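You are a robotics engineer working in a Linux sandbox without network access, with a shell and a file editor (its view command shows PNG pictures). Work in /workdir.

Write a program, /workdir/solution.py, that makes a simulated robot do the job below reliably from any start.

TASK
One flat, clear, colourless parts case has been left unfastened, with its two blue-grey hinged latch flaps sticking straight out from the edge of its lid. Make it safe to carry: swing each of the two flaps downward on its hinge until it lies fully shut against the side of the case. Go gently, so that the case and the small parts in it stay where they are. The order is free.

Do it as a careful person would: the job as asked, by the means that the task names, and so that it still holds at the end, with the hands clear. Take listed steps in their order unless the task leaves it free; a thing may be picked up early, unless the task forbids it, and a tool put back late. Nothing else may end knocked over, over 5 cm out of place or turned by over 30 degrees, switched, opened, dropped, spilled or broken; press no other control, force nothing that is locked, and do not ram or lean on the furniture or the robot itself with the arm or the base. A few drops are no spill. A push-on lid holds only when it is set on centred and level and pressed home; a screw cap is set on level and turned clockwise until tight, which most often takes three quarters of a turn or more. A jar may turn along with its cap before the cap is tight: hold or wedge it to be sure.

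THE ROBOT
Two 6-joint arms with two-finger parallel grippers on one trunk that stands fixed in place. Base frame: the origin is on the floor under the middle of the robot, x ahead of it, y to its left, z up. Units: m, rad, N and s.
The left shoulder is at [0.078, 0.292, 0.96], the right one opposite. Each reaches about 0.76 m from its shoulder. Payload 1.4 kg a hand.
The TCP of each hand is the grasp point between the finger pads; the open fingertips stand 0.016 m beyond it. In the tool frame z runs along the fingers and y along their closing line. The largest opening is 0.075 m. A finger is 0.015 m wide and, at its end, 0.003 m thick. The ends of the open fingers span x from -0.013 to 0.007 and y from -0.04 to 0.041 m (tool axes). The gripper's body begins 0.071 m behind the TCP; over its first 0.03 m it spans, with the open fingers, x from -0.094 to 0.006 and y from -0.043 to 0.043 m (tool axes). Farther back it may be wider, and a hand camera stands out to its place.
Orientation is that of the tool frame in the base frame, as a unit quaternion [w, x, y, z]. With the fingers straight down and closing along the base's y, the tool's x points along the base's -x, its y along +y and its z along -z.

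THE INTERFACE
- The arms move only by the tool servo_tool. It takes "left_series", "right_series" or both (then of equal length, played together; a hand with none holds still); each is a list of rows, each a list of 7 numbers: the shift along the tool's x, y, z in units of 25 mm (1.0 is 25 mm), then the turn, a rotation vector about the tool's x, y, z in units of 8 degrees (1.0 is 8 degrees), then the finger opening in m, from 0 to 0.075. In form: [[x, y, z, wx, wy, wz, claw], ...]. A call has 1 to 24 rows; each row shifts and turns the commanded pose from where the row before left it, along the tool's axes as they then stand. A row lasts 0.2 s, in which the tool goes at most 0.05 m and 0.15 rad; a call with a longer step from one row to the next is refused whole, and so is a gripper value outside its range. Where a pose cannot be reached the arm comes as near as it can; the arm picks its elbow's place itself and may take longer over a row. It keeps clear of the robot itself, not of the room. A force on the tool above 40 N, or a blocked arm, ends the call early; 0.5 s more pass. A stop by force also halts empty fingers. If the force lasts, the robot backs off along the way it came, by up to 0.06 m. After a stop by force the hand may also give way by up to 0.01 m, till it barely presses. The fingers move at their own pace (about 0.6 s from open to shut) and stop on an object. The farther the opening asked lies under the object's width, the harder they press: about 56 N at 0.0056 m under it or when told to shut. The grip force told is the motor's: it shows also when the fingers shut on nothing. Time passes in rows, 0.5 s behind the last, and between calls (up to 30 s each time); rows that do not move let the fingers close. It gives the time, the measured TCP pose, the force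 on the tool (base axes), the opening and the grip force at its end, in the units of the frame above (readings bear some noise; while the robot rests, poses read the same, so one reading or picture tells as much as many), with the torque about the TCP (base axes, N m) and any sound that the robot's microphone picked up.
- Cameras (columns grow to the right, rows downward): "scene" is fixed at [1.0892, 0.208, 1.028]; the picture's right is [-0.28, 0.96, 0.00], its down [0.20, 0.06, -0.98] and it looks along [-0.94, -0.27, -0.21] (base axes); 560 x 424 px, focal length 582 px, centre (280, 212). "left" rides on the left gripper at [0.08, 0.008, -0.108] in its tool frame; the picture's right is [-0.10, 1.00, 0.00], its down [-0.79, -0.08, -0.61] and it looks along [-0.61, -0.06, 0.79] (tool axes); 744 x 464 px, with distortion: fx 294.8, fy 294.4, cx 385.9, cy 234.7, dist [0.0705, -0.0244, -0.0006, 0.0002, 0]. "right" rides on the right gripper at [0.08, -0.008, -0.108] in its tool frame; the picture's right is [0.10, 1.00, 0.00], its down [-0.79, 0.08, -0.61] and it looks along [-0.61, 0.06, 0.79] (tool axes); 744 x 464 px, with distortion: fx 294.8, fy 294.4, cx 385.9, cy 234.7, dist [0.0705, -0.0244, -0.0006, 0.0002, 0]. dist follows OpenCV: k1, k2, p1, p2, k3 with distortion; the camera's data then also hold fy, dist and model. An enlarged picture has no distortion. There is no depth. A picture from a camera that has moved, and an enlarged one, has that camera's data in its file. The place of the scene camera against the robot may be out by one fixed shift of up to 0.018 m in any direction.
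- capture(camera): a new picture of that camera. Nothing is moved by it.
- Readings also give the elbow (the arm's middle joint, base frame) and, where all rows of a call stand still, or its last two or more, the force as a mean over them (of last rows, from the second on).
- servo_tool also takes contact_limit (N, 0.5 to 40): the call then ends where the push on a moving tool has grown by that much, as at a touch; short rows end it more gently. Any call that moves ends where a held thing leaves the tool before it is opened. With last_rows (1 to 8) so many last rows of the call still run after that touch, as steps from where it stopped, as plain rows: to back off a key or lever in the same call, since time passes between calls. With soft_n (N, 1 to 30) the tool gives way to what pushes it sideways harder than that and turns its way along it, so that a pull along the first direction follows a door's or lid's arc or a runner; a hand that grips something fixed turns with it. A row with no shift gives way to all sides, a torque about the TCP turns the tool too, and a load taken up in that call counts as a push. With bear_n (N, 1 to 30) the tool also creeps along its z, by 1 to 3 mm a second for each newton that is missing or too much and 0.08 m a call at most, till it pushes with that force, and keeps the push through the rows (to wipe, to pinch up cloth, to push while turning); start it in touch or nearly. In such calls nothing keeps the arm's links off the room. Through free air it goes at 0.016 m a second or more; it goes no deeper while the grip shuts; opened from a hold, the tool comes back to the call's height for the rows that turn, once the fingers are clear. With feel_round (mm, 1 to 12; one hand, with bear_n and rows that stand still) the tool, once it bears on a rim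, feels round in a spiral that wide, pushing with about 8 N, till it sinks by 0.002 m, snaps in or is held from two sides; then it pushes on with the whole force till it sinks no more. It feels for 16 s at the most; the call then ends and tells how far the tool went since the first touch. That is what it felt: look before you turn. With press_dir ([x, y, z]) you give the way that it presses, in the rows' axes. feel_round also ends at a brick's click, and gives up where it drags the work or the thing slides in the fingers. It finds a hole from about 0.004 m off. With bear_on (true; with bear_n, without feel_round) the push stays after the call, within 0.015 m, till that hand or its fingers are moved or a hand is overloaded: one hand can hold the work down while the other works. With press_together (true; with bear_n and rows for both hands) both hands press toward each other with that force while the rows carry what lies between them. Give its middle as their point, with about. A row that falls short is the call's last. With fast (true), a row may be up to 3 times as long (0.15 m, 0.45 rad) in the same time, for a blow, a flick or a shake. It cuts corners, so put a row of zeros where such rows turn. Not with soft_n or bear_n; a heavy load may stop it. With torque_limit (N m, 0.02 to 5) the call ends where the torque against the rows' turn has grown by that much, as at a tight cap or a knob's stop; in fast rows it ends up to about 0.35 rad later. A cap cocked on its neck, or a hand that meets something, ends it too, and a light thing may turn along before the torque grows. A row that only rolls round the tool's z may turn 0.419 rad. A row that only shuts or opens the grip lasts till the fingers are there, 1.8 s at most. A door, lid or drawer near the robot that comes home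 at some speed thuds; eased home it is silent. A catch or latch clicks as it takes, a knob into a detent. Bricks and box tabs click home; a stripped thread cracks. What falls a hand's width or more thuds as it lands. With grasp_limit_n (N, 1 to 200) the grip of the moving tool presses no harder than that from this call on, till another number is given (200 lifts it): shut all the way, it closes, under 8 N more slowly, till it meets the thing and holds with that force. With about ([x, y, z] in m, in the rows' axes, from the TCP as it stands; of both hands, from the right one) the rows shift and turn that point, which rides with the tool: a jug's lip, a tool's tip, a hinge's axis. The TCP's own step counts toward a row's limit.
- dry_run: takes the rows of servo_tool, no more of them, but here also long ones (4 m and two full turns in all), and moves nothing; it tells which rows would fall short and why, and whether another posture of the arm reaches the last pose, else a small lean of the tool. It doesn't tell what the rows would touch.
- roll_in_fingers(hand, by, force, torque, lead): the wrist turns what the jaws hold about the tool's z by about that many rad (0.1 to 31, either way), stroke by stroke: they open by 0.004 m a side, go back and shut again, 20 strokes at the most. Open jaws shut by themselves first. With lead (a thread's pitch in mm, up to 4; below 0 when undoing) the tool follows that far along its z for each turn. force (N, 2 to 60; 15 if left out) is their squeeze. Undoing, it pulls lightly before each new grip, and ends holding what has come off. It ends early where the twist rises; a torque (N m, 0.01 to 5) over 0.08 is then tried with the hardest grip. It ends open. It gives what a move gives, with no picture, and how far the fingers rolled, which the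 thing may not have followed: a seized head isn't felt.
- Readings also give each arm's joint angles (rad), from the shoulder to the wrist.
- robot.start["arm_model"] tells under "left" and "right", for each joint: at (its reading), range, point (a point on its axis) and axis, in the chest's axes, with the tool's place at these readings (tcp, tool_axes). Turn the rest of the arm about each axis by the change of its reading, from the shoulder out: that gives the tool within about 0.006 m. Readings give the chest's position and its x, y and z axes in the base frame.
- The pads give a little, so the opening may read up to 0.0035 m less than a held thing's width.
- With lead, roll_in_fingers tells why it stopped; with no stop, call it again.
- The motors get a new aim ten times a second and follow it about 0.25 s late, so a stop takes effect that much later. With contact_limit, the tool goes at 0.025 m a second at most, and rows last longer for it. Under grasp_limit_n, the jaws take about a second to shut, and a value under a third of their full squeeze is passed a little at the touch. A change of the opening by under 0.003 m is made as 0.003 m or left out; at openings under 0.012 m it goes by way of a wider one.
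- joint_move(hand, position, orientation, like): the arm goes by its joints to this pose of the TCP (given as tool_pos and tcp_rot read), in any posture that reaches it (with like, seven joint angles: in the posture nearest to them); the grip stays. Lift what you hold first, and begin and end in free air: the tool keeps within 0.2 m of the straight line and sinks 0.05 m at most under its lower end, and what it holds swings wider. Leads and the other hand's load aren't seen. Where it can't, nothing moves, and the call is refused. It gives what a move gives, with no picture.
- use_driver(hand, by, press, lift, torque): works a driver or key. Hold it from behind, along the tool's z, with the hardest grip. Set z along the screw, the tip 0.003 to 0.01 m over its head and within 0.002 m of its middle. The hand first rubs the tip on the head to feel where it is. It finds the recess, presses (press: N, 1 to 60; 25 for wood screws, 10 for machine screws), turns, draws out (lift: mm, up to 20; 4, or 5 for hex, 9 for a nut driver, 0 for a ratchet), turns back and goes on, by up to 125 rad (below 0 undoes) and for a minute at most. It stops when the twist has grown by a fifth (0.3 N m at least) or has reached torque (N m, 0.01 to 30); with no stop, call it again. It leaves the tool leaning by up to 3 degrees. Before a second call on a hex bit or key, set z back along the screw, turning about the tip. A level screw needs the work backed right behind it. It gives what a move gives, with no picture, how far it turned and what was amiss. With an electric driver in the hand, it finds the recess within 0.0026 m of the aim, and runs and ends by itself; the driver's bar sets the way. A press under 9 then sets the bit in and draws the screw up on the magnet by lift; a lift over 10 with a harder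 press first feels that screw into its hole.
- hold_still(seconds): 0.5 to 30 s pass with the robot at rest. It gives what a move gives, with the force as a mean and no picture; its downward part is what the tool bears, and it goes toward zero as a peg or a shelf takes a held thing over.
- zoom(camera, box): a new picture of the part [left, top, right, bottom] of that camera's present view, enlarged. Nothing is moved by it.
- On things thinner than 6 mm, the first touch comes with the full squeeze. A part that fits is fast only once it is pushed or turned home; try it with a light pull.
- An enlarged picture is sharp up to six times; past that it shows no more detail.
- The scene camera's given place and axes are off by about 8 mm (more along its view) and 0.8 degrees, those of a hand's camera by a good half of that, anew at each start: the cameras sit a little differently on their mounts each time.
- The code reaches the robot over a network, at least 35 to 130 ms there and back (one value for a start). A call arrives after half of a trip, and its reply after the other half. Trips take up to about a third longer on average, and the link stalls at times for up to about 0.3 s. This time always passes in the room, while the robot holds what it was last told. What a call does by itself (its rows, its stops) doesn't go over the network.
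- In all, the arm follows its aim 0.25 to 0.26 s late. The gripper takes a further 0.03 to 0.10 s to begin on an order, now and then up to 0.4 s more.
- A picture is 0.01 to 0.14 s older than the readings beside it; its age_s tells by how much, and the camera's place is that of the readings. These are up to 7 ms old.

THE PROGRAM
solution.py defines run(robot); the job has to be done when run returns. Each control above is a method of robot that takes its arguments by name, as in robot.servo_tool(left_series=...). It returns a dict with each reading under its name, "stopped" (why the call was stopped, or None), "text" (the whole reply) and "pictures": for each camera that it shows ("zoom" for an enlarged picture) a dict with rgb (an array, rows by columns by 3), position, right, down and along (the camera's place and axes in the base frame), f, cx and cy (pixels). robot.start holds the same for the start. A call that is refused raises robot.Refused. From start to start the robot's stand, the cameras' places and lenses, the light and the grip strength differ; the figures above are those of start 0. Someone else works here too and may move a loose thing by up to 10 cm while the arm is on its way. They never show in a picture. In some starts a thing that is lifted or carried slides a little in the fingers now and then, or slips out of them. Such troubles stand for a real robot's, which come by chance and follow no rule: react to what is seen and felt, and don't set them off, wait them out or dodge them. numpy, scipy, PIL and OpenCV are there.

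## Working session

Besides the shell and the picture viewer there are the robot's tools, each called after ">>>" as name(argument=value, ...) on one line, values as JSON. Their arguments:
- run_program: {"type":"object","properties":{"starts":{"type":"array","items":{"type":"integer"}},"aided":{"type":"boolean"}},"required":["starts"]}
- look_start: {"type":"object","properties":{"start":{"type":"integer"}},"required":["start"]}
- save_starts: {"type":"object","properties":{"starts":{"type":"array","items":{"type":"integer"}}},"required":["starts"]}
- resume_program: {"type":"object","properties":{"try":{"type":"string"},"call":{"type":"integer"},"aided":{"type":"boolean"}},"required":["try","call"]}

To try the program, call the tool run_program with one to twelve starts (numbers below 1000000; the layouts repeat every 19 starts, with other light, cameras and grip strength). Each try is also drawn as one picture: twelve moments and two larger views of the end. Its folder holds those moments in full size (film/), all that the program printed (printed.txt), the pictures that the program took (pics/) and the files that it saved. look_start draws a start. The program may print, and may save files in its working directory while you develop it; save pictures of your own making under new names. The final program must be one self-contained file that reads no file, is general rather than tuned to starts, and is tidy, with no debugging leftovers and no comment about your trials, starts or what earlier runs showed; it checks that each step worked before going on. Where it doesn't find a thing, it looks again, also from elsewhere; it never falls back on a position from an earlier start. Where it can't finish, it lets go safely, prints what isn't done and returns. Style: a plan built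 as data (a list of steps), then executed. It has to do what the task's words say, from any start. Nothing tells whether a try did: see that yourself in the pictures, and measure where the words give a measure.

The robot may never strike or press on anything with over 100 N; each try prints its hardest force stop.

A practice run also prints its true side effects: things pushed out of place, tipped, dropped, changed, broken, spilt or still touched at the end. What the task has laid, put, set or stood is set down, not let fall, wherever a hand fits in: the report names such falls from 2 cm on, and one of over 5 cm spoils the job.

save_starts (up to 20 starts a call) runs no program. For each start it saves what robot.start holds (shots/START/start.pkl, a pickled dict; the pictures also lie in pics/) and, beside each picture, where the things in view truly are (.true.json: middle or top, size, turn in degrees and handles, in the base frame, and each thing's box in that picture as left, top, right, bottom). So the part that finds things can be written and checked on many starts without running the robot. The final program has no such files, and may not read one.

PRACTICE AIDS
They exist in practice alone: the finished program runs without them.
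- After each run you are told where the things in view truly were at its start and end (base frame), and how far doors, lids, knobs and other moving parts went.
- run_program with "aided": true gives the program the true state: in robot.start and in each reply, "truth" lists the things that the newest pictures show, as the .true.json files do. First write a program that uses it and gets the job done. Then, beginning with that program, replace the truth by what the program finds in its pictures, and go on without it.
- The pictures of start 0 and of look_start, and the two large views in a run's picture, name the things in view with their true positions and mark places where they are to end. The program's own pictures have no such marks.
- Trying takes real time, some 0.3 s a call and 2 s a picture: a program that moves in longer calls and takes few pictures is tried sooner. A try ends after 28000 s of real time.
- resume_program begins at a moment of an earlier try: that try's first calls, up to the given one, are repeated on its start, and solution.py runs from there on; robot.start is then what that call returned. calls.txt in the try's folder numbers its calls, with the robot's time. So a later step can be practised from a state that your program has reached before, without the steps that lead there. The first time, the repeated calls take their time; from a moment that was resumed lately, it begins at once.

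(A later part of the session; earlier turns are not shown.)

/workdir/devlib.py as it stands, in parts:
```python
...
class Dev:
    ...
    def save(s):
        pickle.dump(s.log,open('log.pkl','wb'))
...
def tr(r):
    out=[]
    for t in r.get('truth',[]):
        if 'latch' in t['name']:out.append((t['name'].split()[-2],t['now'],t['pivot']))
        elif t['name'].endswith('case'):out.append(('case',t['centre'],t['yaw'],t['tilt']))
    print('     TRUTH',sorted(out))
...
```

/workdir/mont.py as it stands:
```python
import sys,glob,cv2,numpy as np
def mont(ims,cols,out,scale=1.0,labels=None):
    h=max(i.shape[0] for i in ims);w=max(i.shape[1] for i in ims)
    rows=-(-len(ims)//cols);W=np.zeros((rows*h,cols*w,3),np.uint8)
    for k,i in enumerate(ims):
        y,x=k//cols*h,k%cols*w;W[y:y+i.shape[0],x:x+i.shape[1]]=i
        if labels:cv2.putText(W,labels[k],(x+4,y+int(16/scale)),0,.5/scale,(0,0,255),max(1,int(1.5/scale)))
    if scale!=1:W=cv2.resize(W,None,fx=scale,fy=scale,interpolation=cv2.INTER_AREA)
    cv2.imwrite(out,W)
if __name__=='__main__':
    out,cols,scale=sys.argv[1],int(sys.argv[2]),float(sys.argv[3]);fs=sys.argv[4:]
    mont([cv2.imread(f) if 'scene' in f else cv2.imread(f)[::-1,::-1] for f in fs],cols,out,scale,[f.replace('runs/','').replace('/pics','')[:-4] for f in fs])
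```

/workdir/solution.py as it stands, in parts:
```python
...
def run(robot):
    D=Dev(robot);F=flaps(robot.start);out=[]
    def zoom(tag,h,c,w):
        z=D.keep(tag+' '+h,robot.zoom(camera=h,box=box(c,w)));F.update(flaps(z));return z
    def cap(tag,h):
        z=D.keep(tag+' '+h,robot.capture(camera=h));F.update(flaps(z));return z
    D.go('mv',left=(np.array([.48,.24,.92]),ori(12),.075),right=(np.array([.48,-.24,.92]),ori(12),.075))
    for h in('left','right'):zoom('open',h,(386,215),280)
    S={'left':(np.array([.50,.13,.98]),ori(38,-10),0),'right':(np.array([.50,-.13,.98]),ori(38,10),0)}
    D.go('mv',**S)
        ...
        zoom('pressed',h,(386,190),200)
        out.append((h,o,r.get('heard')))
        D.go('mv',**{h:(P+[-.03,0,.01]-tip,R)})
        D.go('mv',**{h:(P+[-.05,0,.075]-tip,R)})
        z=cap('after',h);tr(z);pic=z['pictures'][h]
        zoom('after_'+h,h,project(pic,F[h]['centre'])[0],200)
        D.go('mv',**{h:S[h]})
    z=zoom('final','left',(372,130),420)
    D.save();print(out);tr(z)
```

>>> run_program(starts=[0,1,3,5], aided=true)

```text
start 0: the program ran to its end; ended at 38 s after 59 calls; force stops 0; side effects: none; picture: runs/005_start0/film.png
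truly, at the start (base frame, m): upper clear parts case left latch middle [0.626, 0.13, 0.797], turned to 90.0 degrees (shut 0.0, open 90.0); upper clear parts case right latch middle [0.626, -0.03, 0.797], turned to 90.0 degrees (shut 0.0, open 90.0); wheel hex middle [0.673, 0.134, 0.756], turned -113.0 degrees; wheel hex middle [0.675, 0.166, 0.756], turned -105.0 degrees; wheel hex middle [0.675, 0.067, 0.756], turned -96.0 degrees; wheel hex middle [0.673, 0.035, 0.756], turned -80.0 degrees; wheel hex middle [0.699, 0.149, 0.756], turned -104.0 degrees; wheel hex middle [0.699, 0.05, 0.756], turned -98.0 degrees; brass pinion middle [0.673, -0.064, 0.757], turned -98.0 degrees; brass pinion middle [0.675, -0.032, 0.757], turned -71.0 degrees; upper clear parts case lid middle [0.73, 0.05, 0.794], turned to -0.0 degrees (shut 0.0, open 115.0); upper clear parts case middle [0.728, 0.05, 0.77], turned -90.0 degrees; brass pinion middle [0.699, -0.049, 0.757], turned -97.0 degrees; cream spur gear middle [0.772, 0.149, 0.757], turned -90.0 degrees; rod end middle [0.767, 0.067, 0.755], turned -94.0 degrees; rod end middle [0.765, 0.035, 0.755], turned -81.0 degrees
truly, at the end (base frame, m): upper clear parts case left latch middle [0.634, 0.13, 0.783], turned to 0.0 degrees (shut 0.0, open 90.0); upper clear parts case right latch middle [0.633, -0.03, 0.783], turned to -0.0 degrees (shut 0.0, open 90.0); wheel hex middle [0.673, 0.134, 0.756], turned -113.0 degrees; wheel hex middle [0.676, 0.166, 0.756], turned -105.0 degrees; brass pinion middle [0.673, -0.064, 0.757], turned -98.0 degrees; wheel hex middle [0.675, 0.067, 0.756], turned -96.0 degrees; wheel hex middle [0.673, 0.035, 0.756], turned -80.0 degrees; brass pinion middle [0.675, -0.032, 0.757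], turned -71.0 degrees; wheel hex middle [0.699, 0.149, 0.756], turned -104.0 degrees; upper clear parts case lid middle [0.731, 0.05, 0.794], turned to -0.0 degrees (shut 0.0, open 115.0); brass pinion middle [0.699, -0.049, 0.757], turned -97.0 degrees; wheel hex middle [0.699, 0.05, 0.756], turned -98.0 degrees; upper clear parts case middle [0.729, 0.05, 0.77], turned -90.0 degrees; cream spur gear middle [0.773, 0.149, 0.757], turned -90.0 degrees; rod end middle [0.768, 0.067, 0.755], turned -94.0 degrees; rod end middle [0.766, 0.035, 0.755], turned -81.0 degrees
truly, parts that move: upper clear parts case left latch turns from 0 (shut) to 90 (open) degrees: 90 at the start, 0 to 90 on the way, 0 at the end; upper clear parts case right latch turns from 0 (shut) to 90 (open) degrees: 90 at the start, -0 to 90 on the way, -0 at the end; upper clear parts case lid turns from 0 (shut) to 115 (open) degrees: -0 at the start, -0 to -0 on the way, -0 at the end
0.0] None
mv right t 25.8 cmd [ 0.6143 -0.0325  0.8316] err mm [-4.4 -0.9  3.1] rot [-0.2  0.2 -0.2] F [-6.3, -3.1, 1.6] w 0.0 None [] []
      miss [-2.  -1.   0.3] [90.0] None
     TRUTH [('case', [0.729, 0.05, 0.77], -90.0, 0), ('left', 0.1, [0.637, 0.13, 0.793]), ('right', 90.0, [0.637, -0.03, 0.793])]
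mv right t 26.9 cmd [ 0.6155 -0.0319  0.8215] err mm [-3.7 -0.1  4.5] rot [-0.2  0.2 -0.2] F [-8.4, -4.8, 2.4] w 0.0 None [] []
      miss [-0.1  0.4  1.6] [90.0] None
mv right t 27.7 cmd [ 0.6155 -0.0321  0.8125] err mm [-0.9  0.4  7.4] rot [ 0.2 -0.3 -0.2] F [-2.2, -0.8, 1.1] w 0.0 None [] []
      miss [2.7 0.7 3.5] [85.8] None
mv right t 28.5 cmd [ 0.6139 -0.0325  0.8054] err mm [ 1.5  1.3 11. ] rot [ 0.3 -0.8 -0.1] F [2.8, 2.2, 1.7] w 0.0 None [] []
      miss [3.5 1.2 5. ] [70.2] None
mv right t 29.4 cmd [ 0.6118 -0.0332  0.7984] err mm [ 2.4  1.3 12.1] rot [ 0.5 -1.1 -0. ] F [0.2, 0.6, 2.3] w 0.0 None [] []
      miss [2.3 0.5 3.1] [50.3] None
mv right t 30.2 cmd [ 0.6104 -0.0335  0.7926] err mm [ 2.5  1.5 11.2] rot [ 0.5 -1.1 -0. ] F [0.6, -0.3, 1.8] w 0.0 None [] []
      miss [1.  0.4 0.4] [34.8] None
mv right t 31.0 cmd [ 0.6098 -0.0337  0.7884] err mm [ 2.9  1.3 11.8] rot [ 0.6 -1.2 -0.1] F [-3.9, -2.2, 3.3] w 0.0 None [] []
      miss [ 0.8 -0.   0.8] [20.0] None
mv right t 31.8 cmd [ 0.6098 -0.0337  0.7849] err mm [1.1 0.6 9.2] rot [ 0.3 -0.6  0. ] F [0.1, 0.2, 1.2] w 0.0 None [] []
      miss [-1.5 -0.7 -2.3] [17.8] None
mv right t 32.6 cmd [ 0.6122 -0.0333  0.7843] err mm [-2.4 -0.3  3.4] rot [ 0.1 -0.2 -0.1] F [-6.8, -2.9, 1.8] w 0.0 None [] []
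      miss [-4.1 -1.2 -6.7] [14.7] None
mv right t 33.4 cmd [ 0.6161 -0.0325  0.7873] err mm [-1.3  0.9  5.2] rot [ 0.2 -0.5 -0. ] F [-8.2, -4.2, 1.8] w 0.0 None [] ['heard: click']
      miss [-0.6  0.8 -0.9] [-0.0] click
mv right t 34.5 cmd [ 0.5959 -0.0324  0.8144] err mm [-0.9 -0.1 -4.8] rot [-0.1  0.2  0.2] F [5.0, 3.1, -3.4] w 0.0 None [] []
mv right t 35.7 cmd [ 0.5759 -0.0324  0.8794] err mm [ 2.1 -1.4 -4.9] rot [-0.1  0.2  0.5] F [4.4, 3.1, -1.9] w 0.0 None [] []
     TRUTH [('case', [0.729, 0.05, 0.77], -90.0, 0), ('left', 0.0, [0.637, 0.13, 0.793]), ('right', -0.0, [0.637, -0.03, 0.793])]
mv right t 37.8 cmd [ 0.5  -0.13  0.98] err mm [-1.4  0.5 -7.3] rot [-0.3  0.5 -0.4] F [-0.7, 0.4, -2.5] w 0.0 None [] []
[('left', 7.5, 'click'), ('right', 10.5, 'click')]
     TRUTH [('case', [0.729, 0.05, 0.77], -90.0, 0), ('left', 0.0, [0.637, 0.13, 0.793]), ('right', -0.0, [0.637, -0.03, 0.793])]

start 1: the program ran to its end; ended at 44 s after 67 calls; force stops 0; side effects: none; picture: runs/005_start1/film.png
truly, at the start (base frame, m): upper clear parts case left latch middle [0.626, 0.08, 0.797], turned to 90.0 degrees (shut 0.0, open 90.0); upper clear parts case right latch middle [0.626, -0.081, 0.797], turned to 90.0 degrees (shut 0.0, open 90.0); brass pinion middle [0.673, -0.115, 0.757], turned -98.0 degrees; brass pinion middle [0.675, -0.083, 0.757], turned -71.0 degrees; brass pinion middle [0.699, -0.1, 0.757], turned -97.0 degrees; wheel hex middle [0.673, -0.015, 0.756], turned -80.0 degrees; wheel hex middle [0.675, 0.116, 0.756], turned -105.0 degrees; wheel hex middle [0.673, 0.084, 0.756], turned -113.0 degrees; wheel hex middle [0.675, 0.017, 0.756], turned -96.0 degrees; wheel hex middle [0.699, 0.0, 0.756], turned -98.0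 degrees
truly, at the end (base frame, m): upper clear parts case left latch middle [0.63, 0.081, 0.787], turned to 33.9 degrees (shut 0.0, open 90.0); upper clear parts case right latch middle [0.634, -0.08, 0.783], turned to 0.1 degrees (shut 0.0, open 90.0); brass pinion middle [0.674, -0.115, 0.757], turned -98.0 degrees; brass pinion middle [0.676, -0.083, 0.757], turned -71.0 degrees; wheel hex middle [0.678, 0.116, 0.756], turned -105.0 degrees; brass pinion middle [0.7, -0.1, 0.757], turned -97.0 degrees; wheel hex middle [0.675, 0.084, 0.756], turned -113.0 degrees; wheel hex middle [0.675, -0.015, 0.756], turned -80.0 degrees; wheel hex middle [0.702, 0.099, 0.756], turned -105.0 degrees; wheel hex middle [0.677, 0.017, 0.756], turned -97.0 degrees; upper clear parts case lid middle [0.732, -0.001, 0.794], turned to -0.0 degrees (shut 0.0, open 115.0); wheel hex middle [0.701, 0.0, 0.756], turned -98.0 degrees; upper clear parts case middle [0.73, -0.001, 0.77], turned -90.0 degrees; cream spur gear middle [0.773, -0.101, 0.757], turned -90.0 degrees; rod end middle [0.767, -0.016, 0.755], turned -81.0 degrees; cream spur gear middle [0.775, 0.098, 0.757], turned -90.0 degrees
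truly, parts that move: upper clear parts case left latch turns from 0 (shut) to 90 (open) degrees: 90 at the start, 33.9 to 90 on the way, 33.9 at the end; upper clear parts case right latch turns from 0 (shut) to 90 (open) degrees: 90 at the start, 0.1 to 90 on the way, 0.1 at the end; upper clear parts case lid turns from 0 (shut) to 115 (open) degrees: -0 at the start, -0 to -0 on the way, -0 at the end
90.0] None
mv right t 32.2 cmd [ 0.6143 -0.0828  0.8319] err mm [-2.9  1.6  3.7] rot [-0.   0.3  0. ] F [-5.3, -1.5, 0.4] w 0.0 None [] []
      miss [-1.5  1.2  1.2] [90.0] None
     TRUTH [('case', [0.73, -0.001, 0.77], -90.0, 0), ('left', 33.9, [0.639, 0.081, 0.793]), ('right', 90.0, [0.638, -0.08, 0.793])]
mv right t 33.4 cmd [ 0.6152 -0.0835  0.8212] err mm [-0.3  1.3  6.8] rot [ 0.1 -0.2 -0.2] F [-2.6, -1.0, 2.1] w 0.0 None [] []
      miss [2.  0.2 3.6] [90.0] None
mv right t 34.2 cmd [ 0.614  -0.0836  0.8111] err mm [1.7 1.9 9.6] rot [ 0.3 -0.6 -0.1] F [2.6, 0.8, 2.1] w 0.0 None [] []
      miss [2.8 0.7 4.3] [90.0] None
mv right t 35.0 cmd [ 0.6123 -0.084   0.8035] err mm [ 2.9  1.8 11.3] rot [ 0.5 -0.7 -0. ] F [0.5, 0.4, 2.6] w 0.0 None [] []
      miss [2.3 0.2 3.4] [75.9] None
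mv right t 35.8 cmd [ 0.6109 -0.0841  0.7975] err mm [ 3.4  1.6 11.1] rot [ 0.5 -0.9 -0. ] F [-2.2, 0.2, 3.9] w 0.0 None [] []
      miss [ 1.4 -0.1  1.2] [54.4] None
mv right t 36.6 cmd [ 0.61   -0.084   0.7928] err mm [ 4.1  1.7 10.8] rot [ 0.5 -0.9 -0. ] F [-1.0, 0.8, 2.2] w 0.0 None [] []
      miss [1.2 0.1 0.2] [41.1] None
mv right t 37.5 cmd [ 0.6093 -0.084   0.7887] err mm [ 3.   2.6 11.2] rot [ 0.5 -0.9  0.1] F [1.3, 1.0, 2.0] w 0.0 None [] []
      miss [-0.6  1.   0.5] [34.7] None
mv right t 38.3 cmd [ 0.6101 -0.0846  0.7854] err mm [1.7 1.4 8.6] rot [ 0.3 -0.5 -0.1] F [-2.5, -0.2, 1.4] w 0.0 None [] []
      miss [-1.6 -0.8 -2.4] [22.8] None
mv right t 39.1 cmd [ 0.6126 -0.0841  0.7849] err mm [-0.3  0.8  5.4] rot [ 0.2 -0.4 -0. ] F [-5.1, -2.0, 2.1] w 0.0 None [] []
      miss [-2.6 -0.9 -4.1] [15.9] None
mv right t 40.0 cmd [ 0.6156 -0.0835  0.7863] err mm [-0.2  2.3  5.8] rot [ 0.3 -0.5  0. ] F [-5.8, -2.4, 0.4] w 0.0 None [] ['heard: click']
      miss [-1.   1.2 -1.3] [0.1] click
mv right t 41.1 cmd [ 0.5969 -0.0824  0.8144] err mm [ 2.9 -0.8 -5.1] rot [-0.   0.2  0.3] F [6.2, 2.4, -2.6] w 0.0 None [] []
mv right t 42.3 cmd [ 0.5769 -0.0824  0.8794] err mm [ 3.4  0.1 -4. ] rot [ 0.2 -0.   0.5] F [4.9, 2.0, -0.9] w 0.0 None [] []
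     TRUTH [('case', [0.73, -0.001, 0.77], -90.0, 0), ('left', 33.9, [0.639, 0.081, 0.793]), ('right', 0.1, [0.638, -0.08, 0.793])]
mv right t 44.1 cmd [ 0.5  -0.13  0.98] err mm [ 0.5  0.8 -6.9] rot [-0.7  0.3  0.1] F [3.7, 3.1, -0.3] w 0.0 None [] []
[('left', -4.5, None), ('right', 10.5, 'click')]
     TRUTH [('case', [0.73, -0.001, 0.77], -90.0, 0), ('left', 33.9, [0.639, 0.081, 0.793]), ('right', 0.1, [0.638, -0.08, 0.793])]

start 3: the program ran to its end; ended at 30 s after 53 calls; force stops 0; side effects: none; picture: runs/005_start3/film.png
truly, at the start (base frame, m): upper clear parts case left latch middle [0.676, 0.08, 0.797], turned to 90.0 degrees (shut 0.0, open 90.0); upper clear parts case right latch middle [0.676, -0.08, 0.797], turned to 90.0 degrees (shut 0.0, open 90.0); wheel hex middle [0.725, 0.116, 0.756], turned -105.0 degrees; wheel hex middle [0.723, 0.084, 0.756], turned -113.0 degrees; wheel hex middle [0.725, 0.017, 0.756], turned -96.0 degrees; wheel hex middle [0.749, 0.099, 0.756], turned -104.0 degrees; wheel hex middle [0.723, -0.015, 0.756], turned -80.0 degrees; wheel hex middle [0.749, 0.0, 0.756], turned -98.0 degrees; brass pinion middle [0.725, -0.082, 0.757], turned -71.0 degrees; upper clear parts case lid middle [0.78, 0.0, 0.794], turned to -0.0 degrees (shut 0.0, open 115.0)
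truly, at the end (base frame, m): upper clear parts case left latch middle [0.683, 0.08, 0.783], turned to 0.0 degrees (shut 0.0, open 90.0); upper clear parts case right latch middle [0.683, -0.08, 0.783], turned to 0.1 degrees (shut 0.0, open 90.0); wheel hex middle [0.725, 0.116, 0.756], turned -105.0 degrees; brass pinion middle [0.723, -0.114, 0.757], turned -98.0 degrees; wheel hex middle [0.723, 0.084, 0.756], turned -113.0 degrees; brass pinion middle [0.725, -0.082, 0.757], turned -71.0 degrees; wheel hex middle [0.749, 0.099, 0.756], turned -104.0 degrees; brass pinion middle [0.749, -0.099, 0.757], turned -97.0 degrees; wheel hex middle [0.723, -0.015, 0.756], turned -80.0 degrees; wheel hex middle [0.725, 0.017, 0.756], turned -96.0 degrees; wheel hex middle [0.749, 0.0, 0.756], turned -98.0 degrees; upper clear parts case lid middle [0.78, 0.0, 0.794], turned to -0.0 degrees (shut 0.0, open 115.0); upper clear parts case middle [0.778, 0.0, 0.77], turned -90.0 degrees; cream spur gear middle [0.822, 0.099, 0.757], turned -90.0 degrees; cream spur gear middle [0.822, -0.1, 0.757], turned -90.0 degrees; rod end middle [0.815, -0.015, 0.755], turned -81.0 degrees
truly, parts that move: upper clear parts case left latch turns from 0 (shut) to 90 (open) degrees: 90 at the start, 0 to 90 on the way, 0 at the end; upper clear parts case right latch turns from 0 (shut) to 90 (open) degrees: 90 at the start, 0.1 to 90 on the way, 0.1 at the end; upper clear parts case lid turns from 0 (shut) to 115 (open) degrees: -0 at the start, -0 to -0 on the way, -0 at the end
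5.1] [90.0] None
mv right t 19.4 cmd [ 0.6638 -0.082   0.8314] err mm [-4.  -0.4  2. ] rot [ 0.   0.3 -0.3] F [-9.0, -3.3, 1.4] w 0.0 None [] []
      miss [-2.1 -0.  -1. ] [90.0] None
     TRUTH [('case', [0.778, 0.0, 0.77], -90.0, 0), ('left', 0.1, [0.687, 0.08, 0.793]), ('right', 90.0, [0.687, -0.08, 0.793])]
mv right t 20.3 cmd [ 0.665 -0.082  0.822] err mm [-3.4  0.1  3.9] rot [ 0.1  0.3 -0.2] F [-4.5, -1.5, 0.1] w 0.0 None [] []
      miss [-0.3  0.5  1.5] [90.0] None
mv right t 21.0 cmd [ 0.6652 -0.0822  0.8131] err mm [-2.7  0.6  3.6] rot [ 0.1  0.3 -0.2] F [-5.8, -1.8, 1.6] w 0.0 None [] []
      miss [0.6 0.8 0.3] [90.0] None
mv right t 21.8 cmd [ 0.6648 -0.0827  0.808 ] err mm [-0.7  1.2  5.9] rot [ 0.2 -0.1 -0.3] F [-4.4, -1.2, 1.4] w 0.0 None [] []
      miss [2.2 0.9 2.5] [79.9] None
mv right t 22.5 cmd [ 0.6635 -0.0832  0.8025] err mm [ 3.   2.2 12.2] rot [ 0.5 -0.8 -0.2] F [0.6, 0.7, 2.7] w 0.0 None [] []
      miss [4.6 1.4 7.3] [79.9] None
mv right t 23.2 cmd [ 0.6607 -0.084   0.7941] err mm [ 4.1  2.4 13. ] rot [ 0.7 -1.2 -0.2] F [-0.8, 1.4, 2.3] w 0.0 None [] []
      miss [2.9 0.8 3.7] [53.9] None
mv right t 24.0 cmd [ 0.6589 -0.0845  0.7879] err mm [ 3.1  2.9 11. ] rot [ 0.5 -1.  -0.2] F [-3.9, -2.0, 2.8] w 0.0 None [] []
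      miss [ 0.1  0.8 -0.5] [39.3] None
mv right t 24.7 cmd [ 0.6594 -0.085   0.7852] err mm [ 2.8  2.6 11.6] rot [ 0.5 -0.8 -0.2] F [0.5, 0.0, 1.5] w 0.0 None [] []
      miss [-0.2 -0.   0.4] [35.0] None
mv right t 25.5 cmd [ 0.661  -0.0849  0.783 ] err mm [-0.7  1.8  7. ] rot [ 0.2 -0.2 -0.1] F [-5.8, -1.9, 2.0] w 0.0 None [] []
      miss [-3.6 -0.7 -4.4] [23.9] None
mv right t 26.2 cmd [ 0.6646 -0.0845  0.7846] err mm [-0.2  3.   5.5] rot [ 0.3 -0.5 -0.1] F [-8.9, -3.1, 1.4] w 0.0 None [] ['heard: click']
      miss [-1.   0.9 -3.3] [0.1] click
mv right t 27.2 cmd [ 0.6459 -0.0824  0.8144] err mm [ 1.9 -1.4 -6.4] rot [-0.   0.4  0. ] F [10.3, 3.1, -2.6] w 0.0 None [] []
mv right t 28.4 cmd [ 0.6259 -0.0824  0.8794] err mm [ 3.6 -1.3 -4.2] rot [0.1 0.  0.2] F [7.3, 2.2, -0.4] w 0.0 None [] []
     TRUTH [('case', [0.778, 0.0, 0.77], -90.0, 0), ('left', 0.0, [0.687, 0.08, 0.793]), ('right', 0.1, [0.687, -0.08, 0.793])]
mv right t 30.2 cmd [ 0.5  -0.13  0.98] err mm [ 2.1  1.6 -5.2] rot [-0.2 -0.1  0.1] F [1.6, -0.2, -1.9] w 0.0 None [] []
[('left', 14, 'click'), ('right', 10.5, 'click')]
     TRUTH [('case', [0.778, 0.0, 0.77], -90.0, 0), ('left', 0.0, [0.687, 0.08, 0.793]), ('right', 0.1, [0.687, -0.08, 0.793])]

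start 5: the program ran to its end; ended at 36 s after 60 calls; force stops 0; side effects: none; picture: runs/005_start5/film.png
truly, at the start (base frame, m): upper clear parts case left latch middle [0.626, 0.08, 0.797], turned to 90.0 degrees (shut 0.0, open 90.0); upper clear parts case right latch middle [0.626, -0.081, 0.797], turned to 90.0 degrees (shut 0.0, open 90.0); brass pinion middle [0.673, -0.115, 0.757], turned -98.0 degrees; brass pinion middle [0.675, -0.083, 0.757], turned -71.0 degrees; brass pinion middle [0.699, -0.1, 0.757], turned -97.0 degrees; wheel hex middle [0.673, -0.015, 0.756], turned -80.0 degrees; wheel hex middle [0.673, 0.084, 0.756], turned -113.0 degrees; wheel hex middle [0.675, 0.116, 0.756], turned -105.0 degrees; wheel hex middle [0.675, 0.017, 0.756], turned -96.0 degrees; wheel hex middle [0.699, 0.099, 0.756], turned -104.0 degrees; wheel hex middle [0.699, 0.0, 0.756], turned -98.0 degrees
truly, at the end (base frame, m): upper clear parts case left latch middle [0.633, 0.08, 0.783], turned to -0.0 degrees (shut 0.0, open 90.0); upper clear parts case right latch middle [0.633, -0.081, 0.783], turned to 0.1 degrees (shut 0.0, open 90.0); brass pinion middle [0.673, -0.115, 0.757], turned -98.0 degrees; wheel hex middle [0.675, 0.116, 0.756], turned -105.0 degrees; brass pinion middle [0.675, -0.083, 0.757], turned -71.0 degrees; wheel hex middle [0.673, 0.084, 0.756], turned -113.0 degrees; brass pinion middle [0.699, -0.1, 0.757], turned -97.0 degrees; wheel hex middle [0.699, 0.099, 0.756], turned -104.0 degrees; wheel hex middle [0.673, -0.015, 0.756], turned -80.0 degrees; wheel hex middle [0.675, 0.017, 0.756], turned -96.0 degrees; upper clear parts case lid middle [0.73, 0.0, 0.794], turned to -0.0 degrees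 (shut 0.0, open 115.0); wheel hex middle [0.699, 0.0, 0.756], turned -98.0 degrees; upper clear parts case middle [0.728, 0.0, 0.77], turned -90.0 degrees; cream spur gear middle [0.772, -0.1, 0.757], turned -90.0 degrees; cream spur gear middle [0.772, 0.099, 0.757], turned -90.0 degrees; rod end middle [0.765, -0.015, 0.755], turned -81.0 degrees
truly, parts that move: upper clear parts case left latch turns from 0 (shut) to 90 (open) degrees: 90 at the start, -0 to 90 on the way, -0 at the end; upper clear parts case right latch turns from 0 (shut) to 90 (open) degrees: 90 at the start, 0.1 to 90 on the way, 0.1 at the end; upper clear parts case lid turns from 0 (shut) to 115 (open) degrees: -0 at the start, -0 to -0 on the way, -0 at the end
4 3.8] [90.0] None
     TRUTH [('case', [0.728, 0.0, 0.77], -90.0, 0), ('left', -0.0, [0.637, 0.08, 0.793]), ('right', 90.0, [0.637, -0.081, 0.793])]
mv right t 24.8 cmd [ 0.6114 -0.0845  0.8189] err mm [ 3.8  3.2 11.1] rot [ 0.6 -0.5 -0.2] F [-0.5, 0.2, 1.8] w 0.0 None [] []
      miss [3.3 2.1 5.6] [90.0] None
mv right t 25.5 cmd [ 0.6094 -0.0857  0.8075] err mm [3.9 2.8 9.7] rot [ 0.5 -0.3 -0.3] F [1.2, 0.4, 1.2] w 0.0 None [] []
      miss [1.4 0.5 0.8] [90.0] None
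mv right t 26.3 cmd [ 0.6085 -0.086   0.8021] err mm [ 3.9  2.5 10.1] rot [ 0.6 -0.4 -0.3] F [0.1, 1.3, 1.9] w 0.0 None [] []
      miss [ 0.5 -0.1  0.8] [86.3] None
mv right t 27.1 cmd [ 0.6082 -0.0859  0.7976] err mm [ 4.6  2.8 11.3] rot [ 0.8 -0.7 -0.3] F [1.0, 0.6, 1.7] w 0.0 None [] []
      miss [0.9 0.3 1.5] [74.8] None
mv right t 27.8 cmd [ 0.6076 -0.0861  0.7927] err mm [ 4.9  2.5 11.2] rot [ 0.8 -0.7 -0.3] F [-2.7, -1.5, 3.4] w 0.0 None [] []
      miss [ 0.6 -0.2  0.5] [60.1] None
mv right t 28.6 cmd [ 0.6073 -0.0859  0.7884] err mm [ 3.8  2.2 10.8] rot [ 0.8 -0.7 -0.3] F [1.2, 0.8, 0.6] w 0.0 None [] []
      miss [-0.8 -0.3 -0.2] [49.6] None
mv right t 29.3 cmd [ 0.6082 -0.0857  0.7856] err mm [1.8 1.3 8.4] rot [ 0.6 -0.3 -0.3] F [-1.1, 0.6, 2.6] w 0.0 None [] []
      miss [-2.4 -1.  -2.4] [42.7] None
mv right t 30.1 cmd [ 0.6111 -0.0851  0.785 ] err mm [-1.4  0.3  3.7] rot [ 0.4  0.  -0.2] F [-6.5, -2.7, 1.9] w 0.0 None [] []
      miss [-4.2 -1.4 -5.7] [34.3] None
mv right t 30.9 cmd [ 0.6151 -0.0842  0.7875] err mm [-2.8  0.1  1.8] rot [ 0.2  0.4 -0.2] F [-6.9, -2.3, 0.7] w 0.0 None [] []
      miss [-3.1 -0.7 -4.1] [25.3] None
mv right t 31.6 cmd [ 0.6185 -0.0838  0.7899] err mm [-2.   1.6  3.5] rot [ 0.4  0.  -0.2] F [-4.3, -0.7, 0.3] w 0.0 None [] ['heard: click']
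      miss [-0.4  1.2 -0. ] [0.1] click
mv right t 32.7 cmd [ 0.5959 -0.0834  0.8144] err mm [ 0.7 -1.8 -6.4] rot [0.1 0.5 0.1] F [8.9, 3.9, -3.4] w 0.0 None [] []
mv right t 33.9 cmd [ 0.5759 -0.0834  0.8794] err mm [ 2.3 -0.3 -3.7] rot [ 0.1 -0.1  0.3] F [4.5, 0.7, -1.5] w 0.0 None [] []
     TRUTH [('case', [0.728, 0.0, 0.77], -90.0, 0), ('left', -0.0, [0.637, 0.08, 0.793]), ('right', 0.1, [0.637, -0.081, 0.793])]
mv right t 35.6 cmd [ 0.5  -0.13  0.98] err mm [ 0.   0.5 -8.4] rot [-0.5  0.7  0.5] F [-0.7, 0.6, -3.6] w 0.0 None [] []
[('left', 7.5, 'click'), ('right', 9, 'click')]
     TRUTH [('case', [0.728, 0.0, 0.77], -90.0, 0), ('left', -0.0, [0.637, 0.08, 0.793]), ('right', 0.1, [0.637, -0.081, 0.793])]
```

```bash
cd /workdir; grep miss runs/005_start1/printed.txt | head -21 | paste - - - ; cat > lg.py <<'E'
import pickle,numpy as np,cv2
from mont import mont
def load(run):
    return pickle.load(open(f'/workdir/runs/{run}/log.pkl','rb'))
def pic(r): return list(r['pictures'].values())[0]
def up(r): return np.ascontiguousarray(pic(r)['rgb'][::-1,::-1,::-1])
E
python3 -c "
from lg import *
L=load('005_start1');P=[(t,r) for t,r in L if t not in('mv','start') and t.endswith('left')]
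mont([up(r) for t,r in P[:12]],3,'pics/m.png',.7,[t for t,r in P[:12]])"
```

```text
      miss [-4.3 -1.   1.7] [90.0] None	      miss [-1.7 -1.   0.6] [90.0] None	      miss [ 1.5 -0.8  1.4] [90.0] None
      miss [ 3.9 -1.2  4.1] [90.0] None	      miss [ 2.8 -1.   3.8] [90.0] None	      miss [0.3 0.1 1.3] [90.0] None
      miss [-0.3 -0.2  0.5] [90.0] None	      miss [-0.7  0.2  0.5] [90.0] None	      miss [-2.4  1.3 -3.2] [82.0] None
      miss [-3.9  1.4 -3.9] [74.4] None	      miss [-1.9  0.4 -3.1] [62.9] None	      miss [1.3 0.1 1.2] [61.9] None
      miss [ 1.2 -0.6  1. ] [61.9] None	      miss [-0.2 -0.6  1.1] [61.9] None	      miss [ 0.2  0.2 -0.2] [57.2] None
      miss [-0.4  0.3 -0.7] [52.9] None	      miss [-0.1 -0.1 -0.5] [48.2] None	      miss [-0.4  0.  -0.6] [42.9] None
      miss [ 0.7 -1.   0.3] [36.4] None	      miss [-0.5 -0.9 -0. ] [34.0] None	      miss [-1.2 -0.6  0.4] [33.9] None
```

View /workdir/pics/m.png

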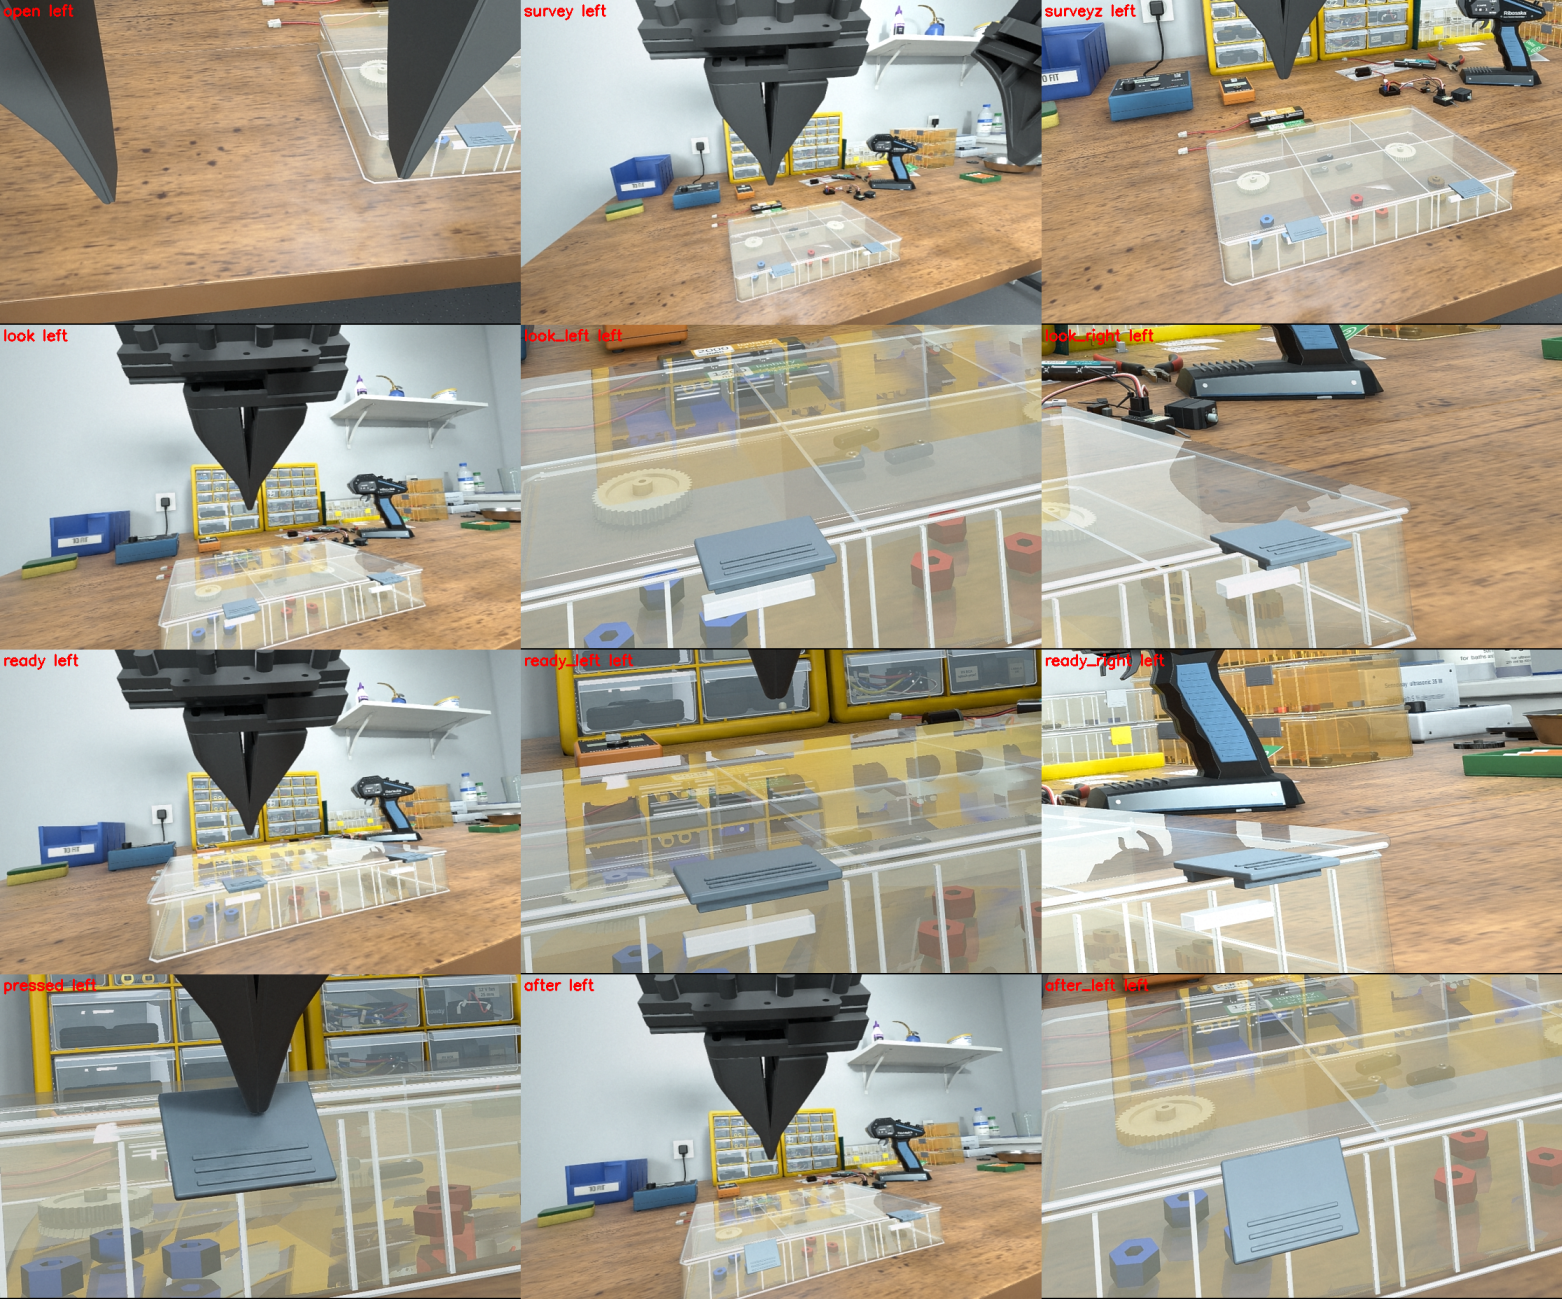

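```bash
cd /workdir; python3 - <<'E'
s=open('solution.py').read()
s=s.replace("    D=Dev(robot);","    so=sys.stdout;sys.stdout=open('verbose.txt','w')\n    D=Dev(robot);")
s=s.replace("    D.save();print(out);tr(z)","    D.save();sys.stdout.close();sys.stdout=so;print(out)")
open('solution.py','w').write(s)
E
cp solution.py collect.py
```

```text
(no output)
```

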